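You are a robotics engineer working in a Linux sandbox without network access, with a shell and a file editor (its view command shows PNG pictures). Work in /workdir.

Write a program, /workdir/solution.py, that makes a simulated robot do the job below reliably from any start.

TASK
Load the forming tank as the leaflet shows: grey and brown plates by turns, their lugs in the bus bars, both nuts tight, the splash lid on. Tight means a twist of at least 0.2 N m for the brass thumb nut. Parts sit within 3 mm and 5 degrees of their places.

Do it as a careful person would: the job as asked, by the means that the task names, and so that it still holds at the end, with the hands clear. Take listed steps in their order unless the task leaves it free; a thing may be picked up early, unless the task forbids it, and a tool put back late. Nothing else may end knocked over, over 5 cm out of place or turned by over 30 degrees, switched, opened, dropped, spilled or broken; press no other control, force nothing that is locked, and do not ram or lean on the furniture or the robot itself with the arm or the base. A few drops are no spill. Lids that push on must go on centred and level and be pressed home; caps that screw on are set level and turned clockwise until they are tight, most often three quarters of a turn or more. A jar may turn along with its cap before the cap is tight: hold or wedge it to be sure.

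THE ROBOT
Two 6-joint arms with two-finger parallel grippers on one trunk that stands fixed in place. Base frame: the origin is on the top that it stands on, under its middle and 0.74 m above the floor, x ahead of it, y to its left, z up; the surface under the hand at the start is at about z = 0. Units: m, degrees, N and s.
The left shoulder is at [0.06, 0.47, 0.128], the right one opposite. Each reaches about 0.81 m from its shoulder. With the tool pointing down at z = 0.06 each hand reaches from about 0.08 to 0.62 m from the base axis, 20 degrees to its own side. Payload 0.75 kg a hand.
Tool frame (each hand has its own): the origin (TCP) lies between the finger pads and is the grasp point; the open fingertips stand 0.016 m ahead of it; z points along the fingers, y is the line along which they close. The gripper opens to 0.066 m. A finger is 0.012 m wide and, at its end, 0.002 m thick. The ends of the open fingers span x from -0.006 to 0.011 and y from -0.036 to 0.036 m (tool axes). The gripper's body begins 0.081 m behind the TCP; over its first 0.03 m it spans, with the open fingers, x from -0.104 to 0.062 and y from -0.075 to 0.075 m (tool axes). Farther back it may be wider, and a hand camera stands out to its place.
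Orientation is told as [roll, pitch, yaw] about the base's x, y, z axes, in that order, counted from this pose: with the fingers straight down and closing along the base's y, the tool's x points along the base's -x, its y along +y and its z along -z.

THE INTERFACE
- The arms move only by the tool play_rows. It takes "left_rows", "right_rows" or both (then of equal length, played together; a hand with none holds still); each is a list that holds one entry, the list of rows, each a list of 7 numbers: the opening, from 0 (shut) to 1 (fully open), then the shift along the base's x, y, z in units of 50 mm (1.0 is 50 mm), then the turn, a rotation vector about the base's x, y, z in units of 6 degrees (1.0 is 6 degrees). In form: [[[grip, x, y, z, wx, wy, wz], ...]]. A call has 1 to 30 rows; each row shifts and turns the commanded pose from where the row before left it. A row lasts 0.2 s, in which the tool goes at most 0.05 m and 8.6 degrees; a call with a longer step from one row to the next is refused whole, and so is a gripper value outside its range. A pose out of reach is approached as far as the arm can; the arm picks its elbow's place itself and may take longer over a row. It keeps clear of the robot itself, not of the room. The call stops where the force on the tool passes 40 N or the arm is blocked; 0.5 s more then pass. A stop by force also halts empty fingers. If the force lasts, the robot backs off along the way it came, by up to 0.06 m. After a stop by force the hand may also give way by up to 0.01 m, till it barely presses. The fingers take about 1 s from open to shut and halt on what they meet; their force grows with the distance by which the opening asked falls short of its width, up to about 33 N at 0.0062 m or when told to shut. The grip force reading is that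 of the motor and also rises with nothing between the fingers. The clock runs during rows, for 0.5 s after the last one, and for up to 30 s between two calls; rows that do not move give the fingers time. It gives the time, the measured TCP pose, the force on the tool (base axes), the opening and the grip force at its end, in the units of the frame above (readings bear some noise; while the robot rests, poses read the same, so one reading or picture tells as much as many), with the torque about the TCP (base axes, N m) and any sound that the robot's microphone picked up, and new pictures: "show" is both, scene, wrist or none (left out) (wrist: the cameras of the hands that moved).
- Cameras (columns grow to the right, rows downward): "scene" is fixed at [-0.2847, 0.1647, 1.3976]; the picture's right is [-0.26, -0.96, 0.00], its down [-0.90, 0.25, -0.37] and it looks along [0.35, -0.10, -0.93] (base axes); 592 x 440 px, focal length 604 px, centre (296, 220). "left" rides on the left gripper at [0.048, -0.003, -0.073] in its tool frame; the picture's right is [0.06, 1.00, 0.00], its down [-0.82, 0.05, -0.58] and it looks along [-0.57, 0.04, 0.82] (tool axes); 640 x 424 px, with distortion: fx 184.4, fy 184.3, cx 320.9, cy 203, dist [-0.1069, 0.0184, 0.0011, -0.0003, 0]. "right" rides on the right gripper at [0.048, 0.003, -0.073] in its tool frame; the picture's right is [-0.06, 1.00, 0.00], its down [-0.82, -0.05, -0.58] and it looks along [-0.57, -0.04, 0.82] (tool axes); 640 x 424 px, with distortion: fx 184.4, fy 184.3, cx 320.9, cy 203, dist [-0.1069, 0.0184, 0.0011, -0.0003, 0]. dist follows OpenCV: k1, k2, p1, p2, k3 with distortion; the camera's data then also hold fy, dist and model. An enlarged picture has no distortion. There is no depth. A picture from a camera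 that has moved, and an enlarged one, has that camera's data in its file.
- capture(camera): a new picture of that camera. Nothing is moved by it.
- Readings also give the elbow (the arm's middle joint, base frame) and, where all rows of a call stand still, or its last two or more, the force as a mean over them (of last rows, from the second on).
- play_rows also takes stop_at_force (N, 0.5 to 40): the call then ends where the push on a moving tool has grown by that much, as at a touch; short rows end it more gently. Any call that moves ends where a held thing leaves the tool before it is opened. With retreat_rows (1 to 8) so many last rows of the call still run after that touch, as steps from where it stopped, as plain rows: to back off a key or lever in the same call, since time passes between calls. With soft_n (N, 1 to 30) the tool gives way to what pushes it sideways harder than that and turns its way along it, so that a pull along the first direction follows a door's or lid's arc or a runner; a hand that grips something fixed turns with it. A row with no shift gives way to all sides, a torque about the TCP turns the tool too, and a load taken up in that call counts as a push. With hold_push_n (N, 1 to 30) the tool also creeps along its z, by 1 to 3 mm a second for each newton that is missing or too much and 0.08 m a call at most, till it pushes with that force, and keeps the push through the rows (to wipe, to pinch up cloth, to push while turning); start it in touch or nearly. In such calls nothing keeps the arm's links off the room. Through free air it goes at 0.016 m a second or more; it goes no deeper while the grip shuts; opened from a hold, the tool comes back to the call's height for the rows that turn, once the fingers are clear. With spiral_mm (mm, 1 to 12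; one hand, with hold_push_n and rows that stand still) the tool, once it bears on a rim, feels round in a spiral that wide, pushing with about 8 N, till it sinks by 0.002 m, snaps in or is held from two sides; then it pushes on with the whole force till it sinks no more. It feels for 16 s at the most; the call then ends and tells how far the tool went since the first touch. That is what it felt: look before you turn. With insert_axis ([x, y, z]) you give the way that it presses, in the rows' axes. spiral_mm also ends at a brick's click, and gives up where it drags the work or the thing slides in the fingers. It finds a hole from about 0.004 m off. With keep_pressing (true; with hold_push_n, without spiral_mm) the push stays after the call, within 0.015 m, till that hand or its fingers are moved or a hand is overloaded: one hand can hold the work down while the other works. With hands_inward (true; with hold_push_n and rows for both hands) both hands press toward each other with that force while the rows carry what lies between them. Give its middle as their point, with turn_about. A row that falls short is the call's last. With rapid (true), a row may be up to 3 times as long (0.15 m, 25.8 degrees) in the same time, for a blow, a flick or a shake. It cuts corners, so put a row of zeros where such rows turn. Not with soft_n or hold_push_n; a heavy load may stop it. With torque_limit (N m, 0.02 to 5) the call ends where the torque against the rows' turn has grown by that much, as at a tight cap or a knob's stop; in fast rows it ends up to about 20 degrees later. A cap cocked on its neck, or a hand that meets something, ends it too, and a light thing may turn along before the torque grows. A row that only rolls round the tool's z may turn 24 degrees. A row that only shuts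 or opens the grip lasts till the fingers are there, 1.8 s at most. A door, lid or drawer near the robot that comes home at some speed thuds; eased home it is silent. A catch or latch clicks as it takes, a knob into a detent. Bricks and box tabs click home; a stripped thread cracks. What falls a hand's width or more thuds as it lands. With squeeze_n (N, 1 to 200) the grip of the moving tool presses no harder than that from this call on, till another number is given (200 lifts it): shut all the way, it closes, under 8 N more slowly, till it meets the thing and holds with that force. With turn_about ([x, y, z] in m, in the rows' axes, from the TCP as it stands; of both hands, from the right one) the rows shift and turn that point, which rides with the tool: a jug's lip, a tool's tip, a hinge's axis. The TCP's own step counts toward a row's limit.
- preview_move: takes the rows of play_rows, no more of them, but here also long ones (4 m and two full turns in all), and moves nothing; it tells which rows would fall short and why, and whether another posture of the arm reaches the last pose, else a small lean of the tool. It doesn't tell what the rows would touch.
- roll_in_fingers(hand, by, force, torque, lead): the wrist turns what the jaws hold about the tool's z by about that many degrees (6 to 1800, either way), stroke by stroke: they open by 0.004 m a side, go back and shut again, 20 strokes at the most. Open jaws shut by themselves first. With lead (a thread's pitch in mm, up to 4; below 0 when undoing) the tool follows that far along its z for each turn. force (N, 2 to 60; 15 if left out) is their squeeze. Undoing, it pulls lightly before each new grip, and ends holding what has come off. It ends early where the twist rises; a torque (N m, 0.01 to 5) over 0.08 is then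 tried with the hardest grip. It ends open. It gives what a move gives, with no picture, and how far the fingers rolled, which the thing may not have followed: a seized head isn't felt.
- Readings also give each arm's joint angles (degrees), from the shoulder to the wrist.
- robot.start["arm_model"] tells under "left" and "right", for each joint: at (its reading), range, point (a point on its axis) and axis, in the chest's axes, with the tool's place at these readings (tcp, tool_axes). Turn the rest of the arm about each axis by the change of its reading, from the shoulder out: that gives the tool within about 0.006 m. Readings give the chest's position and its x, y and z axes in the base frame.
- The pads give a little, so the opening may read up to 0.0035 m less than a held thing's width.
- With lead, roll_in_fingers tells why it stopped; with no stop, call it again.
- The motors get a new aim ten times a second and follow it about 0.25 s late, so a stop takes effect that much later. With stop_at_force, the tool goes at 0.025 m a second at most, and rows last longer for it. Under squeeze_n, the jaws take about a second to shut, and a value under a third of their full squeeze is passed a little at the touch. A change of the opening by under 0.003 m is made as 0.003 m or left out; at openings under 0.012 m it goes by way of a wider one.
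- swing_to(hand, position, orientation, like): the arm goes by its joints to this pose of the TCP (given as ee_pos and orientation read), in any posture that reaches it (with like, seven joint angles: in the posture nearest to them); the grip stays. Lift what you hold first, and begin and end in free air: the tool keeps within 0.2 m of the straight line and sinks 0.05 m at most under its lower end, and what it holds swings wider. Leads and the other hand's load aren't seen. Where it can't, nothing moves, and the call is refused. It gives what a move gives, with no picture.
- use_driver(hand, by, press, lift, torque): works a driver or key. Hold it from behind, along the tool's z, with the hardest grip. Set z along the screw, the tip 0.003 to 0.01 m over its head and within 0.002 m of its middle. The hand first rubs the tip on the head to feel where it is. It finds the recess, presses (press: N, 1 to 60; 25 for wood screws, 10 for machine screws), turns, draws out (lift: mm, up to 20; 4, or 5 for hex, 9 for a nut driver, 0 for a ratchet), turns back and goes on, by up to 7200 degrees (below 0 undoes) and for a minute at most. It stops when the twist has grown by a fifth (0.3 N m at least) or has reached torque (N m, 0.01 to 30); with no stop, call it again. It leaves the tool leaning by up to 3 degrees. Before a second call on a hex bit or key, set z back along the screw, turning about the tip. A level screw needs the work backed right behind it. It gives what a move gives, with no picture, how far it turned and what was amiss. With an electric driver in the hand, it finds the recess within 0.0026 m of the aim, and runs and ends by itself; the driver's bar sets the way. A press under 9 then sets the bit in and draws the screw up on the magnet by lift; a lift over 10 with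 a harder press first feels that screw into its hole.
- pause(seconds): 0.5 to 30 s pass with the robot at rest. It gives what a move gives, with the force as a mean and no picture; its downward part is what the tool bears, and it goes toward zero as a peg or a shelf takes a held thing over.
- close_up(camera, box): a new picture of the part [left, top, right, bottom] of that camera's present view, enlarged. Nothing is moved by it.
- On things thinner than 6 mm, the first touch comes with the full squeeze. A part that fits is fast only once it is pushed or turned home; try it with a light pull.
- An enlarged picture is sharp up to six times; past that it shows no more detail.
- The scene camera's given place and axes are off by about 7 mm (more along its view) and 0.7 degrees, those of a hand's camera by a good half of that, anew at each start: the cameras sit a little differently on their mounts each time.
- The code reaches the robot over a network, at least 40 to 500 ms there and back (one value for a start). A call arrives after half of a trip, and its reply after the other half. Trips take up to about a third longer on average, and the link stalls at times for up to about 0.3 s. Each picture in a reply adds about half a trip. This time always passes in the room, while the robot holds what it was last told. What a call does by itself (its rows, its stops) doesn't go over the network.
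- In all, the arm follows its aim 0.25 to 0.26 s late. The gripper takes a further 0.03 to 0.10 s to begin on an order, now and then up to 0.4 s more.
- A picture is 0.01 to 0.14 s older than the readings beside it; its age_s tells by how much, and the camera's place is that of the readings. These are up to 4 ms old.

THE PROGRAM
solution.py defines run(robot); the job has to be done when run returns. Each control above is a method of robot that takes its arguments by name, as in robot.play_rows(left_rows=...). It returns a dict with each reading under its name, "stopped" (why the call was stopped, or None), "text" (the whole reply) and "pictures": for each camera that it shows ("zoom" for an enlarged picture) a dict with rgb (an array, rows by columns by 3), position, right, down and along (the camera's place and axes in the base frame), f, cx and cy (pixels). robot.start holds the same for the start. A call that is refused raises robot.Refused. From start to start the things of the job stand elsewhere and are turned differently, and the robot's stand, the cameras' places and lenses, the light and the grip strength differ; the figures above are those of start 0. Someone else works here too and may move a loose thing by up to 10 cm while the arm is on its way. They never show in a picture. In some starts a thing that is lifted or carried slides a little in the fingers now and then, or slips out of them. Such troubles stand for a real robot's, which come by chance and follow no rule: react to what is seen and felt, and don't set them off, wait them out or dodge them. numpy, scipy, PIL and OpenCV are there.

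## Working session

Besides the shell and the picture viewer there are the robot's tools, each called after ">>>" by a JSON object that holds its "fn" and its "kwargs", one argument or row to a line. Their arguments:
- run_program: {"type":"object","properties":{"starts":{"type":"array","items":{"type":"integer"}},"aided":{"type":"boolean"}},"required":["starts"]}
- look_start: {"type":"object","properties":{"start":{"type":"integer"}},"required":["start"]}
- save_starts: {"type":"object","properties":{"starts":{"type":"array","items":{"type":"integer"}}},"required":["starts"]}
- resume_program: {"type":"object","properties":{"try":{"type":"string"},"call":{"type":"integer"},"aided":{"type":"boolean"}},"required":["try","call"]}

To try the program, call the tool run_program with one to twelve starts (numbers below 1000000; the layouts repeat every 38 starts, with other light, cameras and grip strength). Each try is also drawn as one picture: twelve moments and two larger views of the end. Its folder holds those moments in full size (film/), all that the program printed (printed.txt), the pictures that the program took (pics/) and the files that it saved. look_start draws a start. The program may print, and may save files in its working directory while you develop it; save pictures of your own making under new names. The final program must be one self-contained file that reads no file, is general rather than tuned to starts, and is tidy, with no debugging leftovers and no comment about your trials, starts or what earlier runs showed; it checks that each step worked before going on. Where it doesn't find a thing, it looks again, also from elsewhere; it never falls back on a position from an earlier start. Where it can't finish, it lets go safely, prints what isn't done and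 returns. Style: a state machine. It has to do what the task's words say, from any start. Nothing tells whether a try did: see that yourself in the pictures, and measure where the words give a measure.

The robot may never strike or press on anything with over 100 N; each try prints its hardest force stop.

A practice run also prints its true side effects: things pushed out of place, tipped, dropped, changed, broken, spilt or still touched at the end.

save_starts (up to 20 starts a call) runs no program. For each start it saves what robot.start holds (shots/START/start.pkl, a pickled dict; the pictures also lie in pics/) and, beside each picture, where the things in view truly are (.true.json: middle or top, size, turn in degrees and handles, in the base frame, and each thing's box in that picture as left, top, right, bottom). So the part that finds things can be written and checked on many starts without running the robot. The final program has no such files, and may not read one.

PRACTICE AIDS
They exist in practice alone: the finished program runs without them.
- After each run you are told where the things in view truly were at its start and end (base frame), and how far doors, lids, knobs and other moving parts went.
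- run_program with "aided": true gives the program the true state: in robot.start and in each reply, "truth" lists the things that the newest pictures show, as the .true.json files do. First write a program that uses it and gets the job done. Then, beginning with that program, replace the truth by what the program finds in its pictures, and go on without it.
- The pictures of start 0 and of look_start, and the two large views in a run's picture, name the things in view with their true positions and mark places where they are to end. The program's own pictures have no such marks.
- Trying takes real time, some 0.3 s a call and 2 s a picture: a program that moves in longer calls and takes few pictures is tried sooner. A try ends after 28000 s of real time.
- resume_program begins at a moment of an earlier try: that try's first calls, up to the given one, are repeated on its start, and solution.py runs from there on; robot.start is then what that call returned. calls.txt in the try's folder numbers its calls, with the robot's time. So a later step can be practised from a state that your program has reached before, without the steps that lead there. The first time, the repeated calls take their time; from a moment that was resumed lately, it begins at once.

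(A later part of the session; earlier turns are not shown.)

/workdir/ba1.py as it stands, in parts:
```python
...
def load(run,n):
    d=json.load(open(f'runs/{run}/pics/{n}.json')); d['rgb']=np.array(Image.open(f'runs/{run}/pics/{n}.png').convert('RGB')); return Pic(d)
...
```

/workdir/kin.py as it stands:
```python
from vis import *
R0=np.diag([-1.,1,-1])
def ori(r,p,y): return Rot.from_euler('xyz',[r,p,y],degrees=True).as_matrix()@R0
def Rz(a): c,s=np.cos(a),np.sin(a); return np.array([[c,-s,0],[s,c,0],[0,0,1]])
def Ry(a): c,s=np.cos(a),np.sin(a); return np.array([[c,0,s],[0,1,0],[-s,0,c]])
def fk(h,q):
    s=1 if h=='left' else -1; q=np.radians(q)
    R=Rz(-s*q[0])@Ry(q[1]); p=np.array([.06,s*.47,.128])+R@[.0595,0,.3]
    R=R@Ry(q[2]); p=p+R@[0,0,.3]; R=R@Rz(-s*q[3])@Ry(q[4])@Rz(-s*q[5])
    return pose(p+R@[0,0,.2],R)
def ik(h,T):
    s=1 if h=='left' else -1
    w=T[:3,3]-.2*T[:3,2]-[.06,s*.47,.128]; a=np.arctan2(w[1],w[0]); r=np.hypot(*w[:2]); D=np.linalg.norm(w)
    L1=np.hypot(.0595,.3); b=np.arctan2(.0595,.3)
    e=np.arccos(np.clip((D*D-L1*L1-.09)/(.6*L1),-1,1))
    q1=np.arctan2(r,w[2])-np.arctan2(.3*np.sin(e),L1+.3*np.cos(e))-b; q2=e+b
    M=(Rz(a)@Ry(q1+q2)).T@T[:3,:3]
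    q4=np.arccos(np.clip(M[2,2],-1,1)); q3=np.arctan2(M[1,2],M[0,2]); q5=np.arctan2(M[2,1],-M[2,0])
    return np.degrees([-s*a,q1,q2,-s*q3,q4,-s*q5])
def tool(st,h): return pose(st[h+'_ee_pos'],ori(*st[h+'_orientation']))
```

```bash
cd /workdir; python3 -c "
import pickle,numpy as np
f=lambda v,w=6,p=2:' '.join('%*.*f'%(w,p,x) for x in v)
rec=pickle.load(open('runs/008_start2/rec.pkl','rb'));pq=rec[0][2]
for t,c,q,j,F,M,tt in rec:
    print('%-8s'%t,'mv',f(q-pq),' lag',f(c-q,5),' F',f(F,4,0));pq=q
"
```

```text
go       mv   0.00   0.00   0.00   0.00   0.00   0.00  lag -0.67  0.07 -0.82  0.47  0.19 -0.18  F   -5   -9   -5
step1    mv  -0.03   0.18  -0.27   0.00   0.09   0.17  lag -0.44  0.09 -0.76  0.67  0.31 -0.15  F   -1   -6   -2
step1    mv   0.10   0.65  -0.95   0.02   0.75   0.10  lag -0.35 -0.36 -0.00  0.85 -0.24 -0.06  F   -5  -10   -5
step1    mv   0.19  -0.07   0.06   0.04  -0.08   0.19  lag -0.33 -0.09 -0.27  1.00  0.04 -0.05  F   -1   -2   -1
step1    mv   0.28   0.19  -0.17   0.16   0.38   0.21  lag -0.42 -0.07 -0.30  1.04 -0.14 -0.06  F   -3   -8   -2
step1    mv   0.16   0.03  -0.13   0.52   0.20   0.26  lag -0.37  0.09 -0.36  0.72 -0.15 -0.12  F   -4   -8   -4
step1    mv   0.05   0.18   0.12   0.02  -0.07   0.05  lag -0.23  0.12 -0.68  0.91  0.12  0.02  F   -4  -12   -5
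step1    mv   0.23   0.31  -0.60   0.17   0.68   0.26  lag -0.26  0.00 -0.28  0.93 -0.35 -0.04  F   -4  -10   -4
step1    mv   0.25   0.23  -0.04  -0.03  -0.10   0.24  lag -0.31 -0.03 -0.44  1.16 -0.05 -0.08  F   -4  -10   -5
step-1   mv   0.01   0.02  -0.03   0.00   0.01   0.02  lag -0.52 -0.25 -0.21  0.96 -0.26 -0.29  F   -0   -3   -0
step-1   mv  -0.17   0.06  -0.13  -0.02  -0.15  -0.07  lag -0.55 -0.51  0.12  0.78 -0.31 -0.42  F    1    2    1
step-1   mv  -0.21   0.03  -0.05  -0.01   0.02  -0.31  lag -0.54 -0.74  0.37  0.59 -0.53 -0.31  F   -0   -0   -0
step-1   mv  -0.24  -0.03   0.03  -0.10  -0.04  -0.26  lag -0.51 -0.90  0.53  0.50 -0.69 -0.26  F   -0   -2   -2
step-1   mv  -0.34  -0.08   0.56  -0.21  -0.78  -0.28  lag -0.37 -1.02  0.17  0.51 -0.11 -0.18  F    4    9    4
step-1   mv  -0.24   0.04  -0.07  -0.01   0.03  -0.24  lag -0.33 -1.27  0.45  0.31 -0.34 -0.14  F    1    2   -0
step-1   mv  -0.05  -0.09   0.16  -0.69  -0.03  -0.18  lag -0.48 -1.37  0.49  0.80 -0.51 -0.16  F    5   11    4
step-1   mv  -0.24  -0.07   0.16  -0.01  -0.09  -0.24  lag -0.44 -1.50  0.52  0.61 -0.62 -0.12  F    3    8    3
step-1   mv  -0.04  -0.21   0.52  -0.42  -0.60  -0.00  lag -0.60 -1.49  0.21  0.83 -0.23 -0.32  F    4   13    4
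step-1   mv  -0.28  -0.09   0.12  -0.01  -0.03  -0.28  lag -0.52 -1.59  0.29  0.63 -0.40 -0.24  F    2    5   -1
step-1   mv  -0.16  -0.14  -0.02  -0.38  -0.01  -0.23  lag -0.56 -1.66  0.51  0.81 -0.58 -0.21  F    5   11    3
step-1   mv  -0.28  -0.04  -0.05  -0.01   0.08  -0.28  lag -0.48 -1.82  0.76  0.62 -0.87 -0.13  F    1    2   -2
step-1   mv  -0.18  -0.59   0.36  -0.03  -0.45  -0.18  lag -0.50 -1.43  0.60  0.44 -0.62 -0.14  F    4   13    5
step-1   mv  -0.16  -0.00  -0.05  -0.14   0.10  -0.09  lag -0.54 -1.63  0.85  0.38 -0.92 -0.25  F    0    1   -2
step1    mv   0.01  -0.03   0.05  -0.05  -0.15   0.01  lag -0.35 -1.39  0.59  0.63 -0.56 -0.06  F    5   12    4
step1    mv   0.11   0.09  -0.01   0.00  -0.08   0.01  lag -0.27 -1.28  0.40  0.83 -0.29  0.12  F    5   10    5
step1    mv   0.18  -0.06   0.07   0.23  -0.02   0.12  lag -0.25 -1.02  0.13  0.80 -0.07  0.20  F    5    9    3
step1    mv   0.30  -0.06  -0.22   0.02   0.74   0.20  lag -0.35 -0.76  0.15  0.98 -0.60  0.21  F   -3   -7   -4
step1    mv   0.23   0.09  -0.33   0.18   0.10   0.26  lag -0.38 -0.65  0.28  1.00 -0.51  0.15  F   -0    2   -0
step1    mv   0.08  -0.07   0.12   0.14  -0.09   0.21  lag -0.26 -0.38 -0.04  1.07 -0.21  0.14  F    2    3    2
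step1    mv   0.35   0.01   0.12   0.05  -0.21   0.36  lag -0.41 -0.18 -0.36  1.22  0.20 -0.02  F    3    6    4
step1    mv   0.01  -0.04   0.12   0.60   0.07   0.12  lag -0.22  0.06 -0.68  0.82  0.33  0.06  F    1   -2   -2
step1    mv   0.26  -0.01   0.02   0.05   0.13   0.17  lag -0.28  0.26 -0.90  0.96  0.41  0.09  F   -2   -4   -2
step1    mv   0.22   0.34  -0.47   0.12   0.62   0.24  lag -0.30  0.12 -0.62  1.04 -0.01  0.06  F   -4  -11   -5
step1    mv   0.24   0.01  -0.03   0.01   0.02   0.24  lag -0.33  0.31 -0.79  1.24  0.17  0.02  F   -4  -11   -4
step1    mv   0.01   0.03  -0.01   0.61   0.12   0.12  lag -0.14  0.48 -0.98  0.83  0.24  0.09  F   -3   -7   -3
step1    mv   0.21   0.17   0.01   0.13   0.30   0.13  lag -0.15  0.51 -1.19  0.90  0.14  0.16  F   -4  -10   -4
step1    mv   0.41   0.32  -0.38  -0.02   0.15   0.40  lag -0.36  0.39 -1.02  1.13  0.20 -0.04  F   -3  -11   -5
wait     mv  -0.01  -0.03   0.01   0.04  -0.07   0.00  lag -0.35  0.42 -1.03  1.09  0.27 -0.04  F   -2  -10   -4
wait     mv   0.01   0.09  -0.17   0.00   0.08   0.01  lag -0.37  0.33 -0.85  1.09  0.19 -0.05  F   -2   -8   -4
wait     mv  -0.00   0.00  -0.07   0.04  -0.03   0.01  lag -0.36  0.33 -0.79  1.05  0.21 -0.06  F   -2   -7   -3
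big-1_1  mv  -3.30  -1.59   2.47  -2.64  -2.59  -2.95  lag -0.06 -1.08 -0.26  0.69 -0.20 -0.11  F    7   11    4
wait     mv   0.07  -0.09   0.17  -0.09  -0.12  -0.04  lag -0.13 -1.00 -0.43  0.78 -0.07 -0.07  F    6   11    3
big1_1   mv   3.43   1.59  -2.78   2.67   3.34   2.97  lag -0.56  0.41 -0.65  1.11 -0.42 -0.04  F   -4  -10   -5
wait     mv  -0.00   0.07  -0.11   0.00   0.05   0.10  lag -0.56  0.35 -0.53  1.11 -0.46 -0.14  F   -4   -9   -4
big-1_3  mv  -3.08  -1.19   2.31  -2.53  -3.08  -2.61  lag -0.47 -1.46  0.15  0.64 -0.38 -0.53  F    6   12    4
wait     mv  -0.04  -0.15   0.29  -0.01  -0.36  -0.04  lag -0.43 -1.31 -0.13  0.64 -0.02 -0.49  F    5   11    4
big1_3   mv   2.86   1.42  -2.74   2.62   3.01   2.31  lag -0.29  0.27 -0.39  1.02 -0.03  0.21  F   -2   -8   -4
wait     mv   0.00   0.10  -0.16   0.19   0.14   0.04  lag -0.29  0.17 -0.23  0.83 -0.17  0.16  F   -3   -8   -3
big-1_10 mv  -2.93  -1.52   2.48  -2.63  -2.65  -2.60  lag -0.36 -1.31  0.30  0.46 -0.53 -0.23  F    4   13    5
wait     mv  -0.00  -0.02   0.02  -0.00   0.01  -0.01  lag -0.35 -1.29  0.28  0.46 -0.53 -0.23  F    4    7    3
big1_10  mv   3.09   1.69  -2.29   2.30   2.58   2.89  lag -0.44  0.02 -0.43  1.16 -0.11 -0.12  F   -5  -11   -3
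wait     mv   0.00   0.03  -0.08   0.00   0.04   0.00  lag -0.45 -0.01 -0.35  1.16 -0.16 -0.12  F   -4  -10   -4
go       mv -19.27 -42.21  55.78  -0.89 -15.02 -18.92  lag -1.09 -0.27  0.36  0.45 -0.76 -1.11  F    3    4    3
big1     mv   2.42   2.18  -2.12   2.57   2.38   2.33  lag -0.51  0.55 -0.52  0.88 -0.14 -0.44  F   -3   -4   -3
big-1    mv  -2.91  -2.28   2.14  -2.52  -2.52  -2.82  lag -0.60 -0.17  0.34  0.40 -0.62 -0.62  F    3    5    3
big1     mv   2.96   2.16  -1.85   2.56   2.14   2.76  lag -0.56  0.67 -0.81  0.84  0.25 -0.38  F   -3   -4   -3
big-1    mv  -3.17  -1.94   1.65  -2.35  -2.10  -2.98  lag -0.39 -0.39  0.54  0.18 -0.66 -0.40  F    4    5    4
go       mv  31.28  35.74 -36.80 -39.53  -5.41  33.57  lag -0.41  0.10 -0.97  0.19 -0.08  0.19  F   -1   -9   -4
big1     mv   3.04   3.08  -3.25   2.35   3.23   2.82  lag -0.45  0.02 -0.72  0.84 -0.31  0.36  F   -1   -9   -3
big-1    mv  -2.96  -1.41   2.06  -2.61  -2.79  -2.57  lag -0.49 -1.57  0.22  0.45 -0.52 -0.07  F    1   11    2
big1     mv   2.80   1.40  -2.12   2.52   2.82   2.65  lag -0.29  0.03 -0.66  0.93 -0.34  0.28  F   -1  -10   -2
big-1    mv  -2.83  -1.26   1.67  -2.39  -2.54  -2.59  lag -0.46 -1.71  0.68  0.32 -0.81 -0.13  F    1   11    2
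```

```bash
cd /workdir; cat >> kin.py <<'E'
def jac(h,q):
    T=fk(h,q);J=np.zeros((6,6))
    for j in range(6):
        U=fk(h,q+np.eye(6)[j]*.01)
        J[:,j]=np.r_[U[:3,3]-T[:3,3],Rot.from_matrix(U[:3,:3]@T[:3,:3].T).as_rotvec()]/np.radians(.01)
    return J
E
python3 -c "
from kin import *
import pickle,numpy as np
f=lambda v,w=6,p=2:' '.join('%*.*f'%(w,p,x) for x in v)
rec=pickle.load(open('runs/008_start2/rec.pkl','rb'));pq=rec[0][2];A=[]
for k,(t,c,q,j,F,M,tt) in enumerate(rec):
    tau=-jac('right',q).T@np.r_[F,M];A.append((tau,c-q))
    if k<24 or k>39 and t!='wait':print('%-8s'%t,'mv',f(q-pq,5,1),' lag',f(c-q,5),' tau',f(tau,5,2))
    pq=q
A=np.array(A[:52])
for j in range(6): print(j,np.polyfit(A[:,0,j],A[:,1,j],1),np.corrcoef(A[:,0,j],A[:,1,j])[0,1])
"
```

```text
go       mv   0.0   0.0   0.0   0.0   0.0   0.0  lag -0.67  0.07 -0.82  0.47  0.19 -0.18  tau -0.40 -1.37 -2.79 -0.20 -1.91  0.02
step1    mv  -0.0   0.2  -0.3   0.0   0.1   0.2  lag -0.44  0.09 -0.76  0.67  0.31 -0.15  tau  0.56 -0.51 -1.41  0.18 -1.16  0.02
step1    mv   0.1   0.7  -1.0   0.0   0.7   0.1  lag -0.35 -0.36 -0.00  0.85 -0.24 -0.06  tau -0.40 -1.50 -3.07 -0.10 -2.17 -0.00
step1    mv   0.2  -0.1   0.1   0.0  -0.1   0.2  lag -0.33 -0.09 -0.27  1.00  0.04 -0.05  tau -0.36 -0.35 -0.59 -0.10 -0.38  0.04
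step1    mv   0.3   0.2  -0.2   0.2   0.4   0.2  lag -0.42 -0.07 -0.30  1.04 -0.14 -0.06  tau  0.18 -0.27 -1.69  0.10 -1.49 -0.02
step1    mv   0.2   0.0  -0.1   0.5   0.2   0.3  lag -0.37  0.09 -0.36  0.72 -0.15 -0.12  tau -0.20 -0.80 -2.23 -0.02 -1.71 -0.02
step1    mv   0.1   0.2   0.1   0.0  -0.1   0.1  lag -0.23  0.12 -0.68  0.91  0.12  0.02  tau  0.44 -1.19 -2.99  0.27 -2.25 -0.01
step1    mv   0.2   0.3  -0.6   0.2   0.7   0.3  lag -0.26  0.00 -0.28  0.93 -0.35 -0.04  tau  0.19 -1.09 -2.63  0.16 -2.00 -0.00
step1    mv   0.3   0.2  -0.0  -0.0  -0.1   0.2  lag -0.31 -0.03 -0.44  1.16 -0.05 -0.08  tau  0.21 -1.60 -3.01  0.16 -2.12  0.02
step-1   mv   0.0   0.0  -0.0   0.0   0.0   0.0  lag -0.52 -0.25 -0.21  0.96 -0.26 -0.29  tau  0.49  0.04 -0.57  0.24 -0.64 -0.01
step-1   mv  -0.2   0.1  -0.1  -0.0  -0.2  -0.1  lag -0.55 -0.51  0.12  0.78 -0.31 -0.42  tau -0.13  0.40  0.63 -0.09  0.34  0.00
step-1   mv  -0.2   0.0  -0.0  -0.0   0.0  -0.3  lag -0.54 -0.74  0.37  0.59 -0.53 -0.31  tau -0.03  0.01  0.00 -0.02  0.02  0.00
step-1   mv  -0.2  -0.0   0.0  -0.1  -0.0  -0.3  lag -0.51 -0.90  0.53  0.50 -0.69 -0.26  tau  0.22 -0.61 -0.70  0.04 -0.36 -0.02
step-1   mv  -0.3  -0.1   0.6  -0.2  -0.8  -0.3  lag -0.37 -1.02  0.17  0.51 -0.11 -0.18  tau  0.02  1.13  2.57 -0.05  1.89  0.01
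step-1   mv  -0.2   0.0  -0.1  -0.0   0.0  -0.2  lag -0.33 -1.27  0.45  0.31 -0.34 -0.14  tau -0.14 -0.32  0.38 -0.15  0.67  0.02
step-1   mv  -0.1  -0.1   0.2  -0.7  -0.0  -0.2  lag -0.48 -1.37  0.49  0.80 -0.51 -0.16  tau -0.09  0.89  2.85 -0.10  2.31 -0.03
step-1   mv  -0.2  -0.1   0.2  -0.0  -0.1  -0.2  lag -0.44 -1.50  0.52  0.61 -0.62 -0.12  tau -0.19  0.53  2.00 -0.14  1.68 -0.01
step-1   mv  -0.0  -0.2   0.5  -0.4  -0.6  -0.0  lag -0.60 -1.49  0.21  0.83 -0.23 -0.32  tau -0.72  0.84  3.00 -0.31  2.45 -0.07
step-1   mv  -0.3  -0.1   0.1  -0.0  -0.0  -0.3  lag -0.52 -1.59  0.29  0.63 -0.40 -0.24  tau -0.13 -0.92  0.51 -0.09  1.19 -0.01
step-1   mv  -0.2  -0.1  -0.0  -0.4  -0.0  -0.2  lag -0.56 -1.66  0.51  0.81 -0.58 -0.21  tau -0.01  0.42  2.48 -0.03  2.21 -0.01
step-1   mv  -0.3  -0.0  -0.1  -0.0   0.1  -0.3  lag -0.48 -1.82  0.76  0.62 -0.87 -0.13  tau  0.02 -1.09 -0.08 -0.05  0.67 -0.00
step-1   mv  -0.2  -0.6   0.4  -0.0  -0.4  -0.2  lag -0.50 -1.43  0.60  0.44 -0.62 -0.14  tau -0.84  1.06  3.26 -0.35  2.59 -0.02
step-1   mv  -0.2  -0.0  -0.1  -0.1   0.1  -0.1  lag -0.54 -1.63  0.85  0.38 -0.92 -0.25  tau -0.15 -0.75 -0.14 -0.14  0.40 -0.03
step1    mv   0.0  -0.0   0.1  -0.0  -0.2   0.0  lag -0.35 -1.39  0.59  0.63 -0.56 -0.06  tau -0.27  0.52  2.79 -0.13  2.42 -0.01
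big-1_1  mv  -3.3  -1.6   2.5  -2.6  -2.6  -2.9  lag -0.06 -1.08 -0.26  0.69 -0.20 -0.11  tau  0.64  0.95  3.09  0.19  2.44 -0.03
big1_1   mv   3.4   1.6  -2.8   2.7   3.3   3.0  lag -0.56  0.41 -0.65  1.11 -0.42 -0.04  tau -0.13 -1.55 -2.91  0.05 -1.96  0.03
big-1_3  mv  -3.1  -1.2   2.3  -2.5  -3.1  -2.6  lag -0.47 -1.46  0.15  0.64 -0.38 -0.53  tau -0.09  0.91  3.20 -0.02  2.59  0.03
big1_3   mv   2.9   1.4  -2.7   2.6   3.0   2.3  lag -0.29  0.27 -0.39  1.02 -0.03  0.21  tau  0.31 -1.17 -2.14  0.24 -1.42  0.01
big-1_10 mv  -2.9  -1.5   2.5  -2.6  -2.6  -2.6  lag -0.36 -1.31  0.30  0.46 -0.53 -0.23  tau -0.88  1.01  3.14 -0.34  2.47  0.01
big1_10  mv   3.1   1.7  -2.3   2.3   2.6   2.9  lag -0.44  0.02 -0.43  1.16 -0.11 -0.12  tau -0.25 -0.51 -2.48 -0.02 -2.17 -0.01
go       mv -19.3 -42.2  55.8  -0.9 -15.0 -18.9  lag -1.09 -0.27  0.36  0.45 -0.76 -1.11  tau -0.09  0.16  1.84 -0.12  0.89 -0.04
big1     mv   2.4   2.2  -2.1   2.6   2.4   2.3  lag -0.51  0.55 -0.52  0.88 -0.14 -0.44  tau -0.08 -0.38 -1.93  0.10 -0.87  0.02
big-1    mv  -2.9  -2.3   2.1  -2.5  -2.5  -2.8  lag -0.60 -0.17  0.34  0.40 -0.62 -0.62  tau -0.25  0.21  1.90 -0.25  0.99 -0.02
big1     mv   3.0   2.2  -1.8   2.6   2.1   2.8  lag -0.56  0.67 -0.81  0.84  0.25 -0.38  tau  0.04 -0.31 -1.77  0.17 -0.80  0.02
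big-1    mv  -3.2  -1.9   1.6  -2.3  -2.1  -3.0  lag -0.39 -0.39  0.54  0.18 -0.66 -0.40  tau -0.09  0.39  2.22 -0.13  1.03 -0.03
go       mv  31.3  35.7 -36.8 -39.5  -5.4  33.6  lag -0.41  0.10 -0.97  0.19 -0.08  0.19  tau  1.45 -1.10 -2.54 -0.47 -1.65 -0.01
big1     mv   3.0   3.1  -3.3   2.4   3.2   2.8  lag -0.45  0.02 -0.72  0.84 -0.31  0.36  tau  0.98 -0.74 -2.38 -0.37 -1.77 -0.00
big-1    mv  -3.0  -1.4   2.1  -2.6  -2.8  -2.6  lag -0.49 -1.57  0.22  0.45 -0.52 -0.07  tau -1.72 -0.12  2.30  0.06  2.15 -0.04
big1     mv   2.8   1.4  -2.1   2.5   2.8   2.6  lag -0.29  0.03 -0.66  0.93 -0.34  0.28  tau  1.34 -0.35 -2.20 -0.16 -1.82  0.01
big-1    mv  -2.8  -1.3   1.7  -2.4  -2.5  -2.6  lag -0.46 -1.71  0.68  0.32 -0.81 -0.13  tau -1.86 -0.05  2.31  0.05  2.13 -0.02
0 [ 0.14461741 -0.38390431] 0.3966575273009017
1 [-0.53851263 -0.65896447] -0.6347250936407769
2 [ 0.15508127 -0.12340265] 0.6539142900233804
3 [0.82938451 0.80546187] 0.5714046924351575
4 [-0.08086611 -0.20488025] -0.43445206962892813
5 [ 1.11798842 -0.08374443] 0.14228063954931833
```

```bash
cd /workdir; python3 -c "
from kin import *
import pickle,numpy as np
f=lambda v,w=6,p=2:' '.join('%*.*f'%(w,p,x) for x in v)
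rec=pickle.load(open('runs/008_start2/rec.pkl','rb'));pq=rec[0][2];A=[]
for k,(t,c,q,j,F,M,tt) in enumerate(rec):
    T=fk('right',q)
    tau=-jac('right',q).T@np.r_[F,M+np.cross(-.2*T[:3,2],F)];A.append((tau,c-q))
    if 7<k<20 or k>45 and t!='wait':print('%-8s'%t,'mv',f(q-pq,5,1),' lag',f(c-q,5),' tau',f(tau,5,2))
    pq=q
A=np.array(A[:52])
for j in range(6): print(j,np.polyfit(A[:,0,j],A[:,1,j],1),np.corrcoef(A[:,0,j],A[:,1,j])[0,1])
"
```

```text
step1    mv   0.3   0.2  -0.0  -0.0  -0.1   0.2  lag -0.31 -0.03 -0.44  1.16 -0.05 -0.08  tau  0.23  0.52 -0.89  0.06  0.00  0.02
step-1   mv   0.0   0.0  -0.0   0.0   0.0   0.0  lag -0.52 -0.25 -0.21  0.96 -0.26 -0.29  tau  0.50  0.63  0.02  0.05 -0.06 -0.01
step-1   mv  -0.2   0.1  -0.1  -0.0  -0.2  -0.1  lag -0.55 -0.51  0.12  0.78 -0.31 -0.42  tau -0.14 -0.04  0.18 -0.03 -0.10  0.00
step-1   mv  -0.2   0.0  -0.0  -0.0   0.0  -0.3  lag -0.54 -0.74  0.37  0.59 -0.53 -0.31  tau -0.03  0.04  0.03 -0.01  0.05  0.00
step-1   mv  -0.2  -0.0   0.0  -0.1  -0.0  -0.3  lag -0.51 -0.90  0.53  0.50 -0.69 -0.26  tau  0.23 -0.26 -0.36 -0.04 -0.02 -0.02
step-1   mv  -0.3  -0.1   0.6  -0.2  -0.8  -0.3  lag -0.37 -1.02  0.17  0.51 -0.11 -0.18  tau  0.02 -0.87  0.57 -0.06 -0.11  0.01
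step-1   mv  -0.2   0.0  -0.1  -0.0   0.0  -0.2  lag -0.33 -1.27  0.45  0.31 -0.34 -0.14  tau -0.15 -0.84 -0.15 -0.10  0.14  0.02
step-1   mv  -0.1  -0.1   0.2  -0.7  -0.0  -0.2  lag -0.48 -1.37  0.49  0.80 -0.51 -0.16  tau -0.06 -1.56  0.41 -0.07 -0.13 -0.03
step-1   mv  -0.2  -0.1   0.2  -0.0  -0.1  -0.2  lag -0.44 -1.50  0.52  0.61 -0.62 -0.12  tau -0.18 -1.23  0.24 -0.07 -0.08 -0.01
step-1   mv  -0.0  -0.2   0.5  -0.4  -0.6  -0.0  lag -0.60 -1.49  0.21  0.83 -0.23 -0.32  tau -0.68 -1.78  0.38 -0.02 -0.17 -0.07
step-1   mv  -0.3  -0.1   0.1  -0.0  -0.0  -0.3  lag -0.52 -1.59  0.29  0.63 -0.40 -0.24  tau -0.12 -1.93 -0.50 -0.03  0.18 -0.01
step-1   mv  -0.2  -0.1  -0.0  -0.4  -0.0  -0.2  lag -0.56 -1.66  0.51  0.81 -0.58 -0.21  tau  0.05 -1.89  0.17 -0.05 -0.10 -0.01
big1_3   mv   2.9   1.4  -2.7   2.6   3.0   2.3  lag -0.29  0.27 -0.39  1.02 -0.03  0.21  tau  0.33  0.37 -0.60  0.10  0.12  0.01
big-1_10 mv  -2.9  -1.5   2.5  -2.6  -2.6  -2.6  lag -0.36 -1.31  0.30  0.46 -0.53 -0.23  tau -0.79 -1.62  0.52 -0.04 -0.16  0.01
big1_10  mv   3.1   1.7  -2.3   2.3   2.6   2.9  lag -0.44  0.02 -0.43  1.16 -0.11 -0.12  tau -0.24  1.79 -0.18  0.08  0.13 -0.01
go       mv -19.3 -42.2  55.8  -0.9 -15.0 -18.9  lag -1.09 -0.27  0.36  0.45 -0.76 -1.11  tau -0.08 -0.93  0.75 -0.04 -0.20 -0.04
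big1     mv   2.4   2.2  -2.1   2.6   2.4   2.3  lag -0.51  0.55 -0.52  0.88 -0.14 -0.44  tau -0.04  0.62 -0.93  0.09  0.13  0.02
big-1    mv  -2.9  -2.3   2.1  -2.5  -2.5  -2.8  lag -0.60 -0.17  0.34  0.40 -0.62 -0.62  tau -0.24 -0.89  0.80 -0.08 -0.11 -0.02
big1     mv   3.0   2.2  -1.8   2.6   2.1   2.8  lag -0.56  0.67 -0.81  0.84  0.25 -0.38  tau  0.08  0.63 -0.83  0.08  0.14  0.02
big-1    mv  -3.2  -1.9   1.6  -2.3  -2.1  -3.0  lag -0.39 -0.39  0.54  0.18 -0.66 -0.40  tau -0.08 -0.79  1.03 -0.05 -0.15 -0.03
go       mv  31.3  35.7 -36.8 -39.5  -5.4  33.6  lag -0.41  0.10 -0.97  0.19 -0.08  0.19  tau  0.35  0.30 -1.14 -0.09  0.13 -0.01
big1     mv   3.0   3.1  -3.3   2.4   3.2   2.8  lag -0.45  0.02 -0.72  0.84 -0.31  0.36  tau -0.15  0.77 -0.87  0.05  0.11 -0.00
big-1    mv  -3.0  -1.4   2.1  -2.6  -2.8  -2.6  lag -0.49 -1.57  0.22  0.45 -0.52 -0.07  tau -0.27 -1.87  0.54 -0.09 -0.12 -0.04
big1     mv   2.8   1.4  -2.1   2.5   2.8   2.6  lag -0.29  0.03 -0.66  0.93 -0.34  0.28  tau  0.16  1.20 -0.65  0.07  0.13  0.01
big-1    mv  -2.8  -1.3   1.7  -2.4  -2.5  -2.6  lag -0.46 -1.71  0.68  0.32 -0.81 -0.13  tau -0.42 -1.80  0.56 -0.06 -0.14 -0.02
0 [ 0.1513242  -0.38736428] 0.4139612097202769
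1 [ 0.57749171 -0.39871632] 0.8990969398513857
2 [ 0.57819002 -0.07554241] 0.48154867820126634
3 [3.17317099 0.78296041] 0.7838511492311926
4 [ 0.62243281 -0.21062901] 0.2369345456541298
5 [ 1.11798842 -0.08374443] 0.14228063954917824
```

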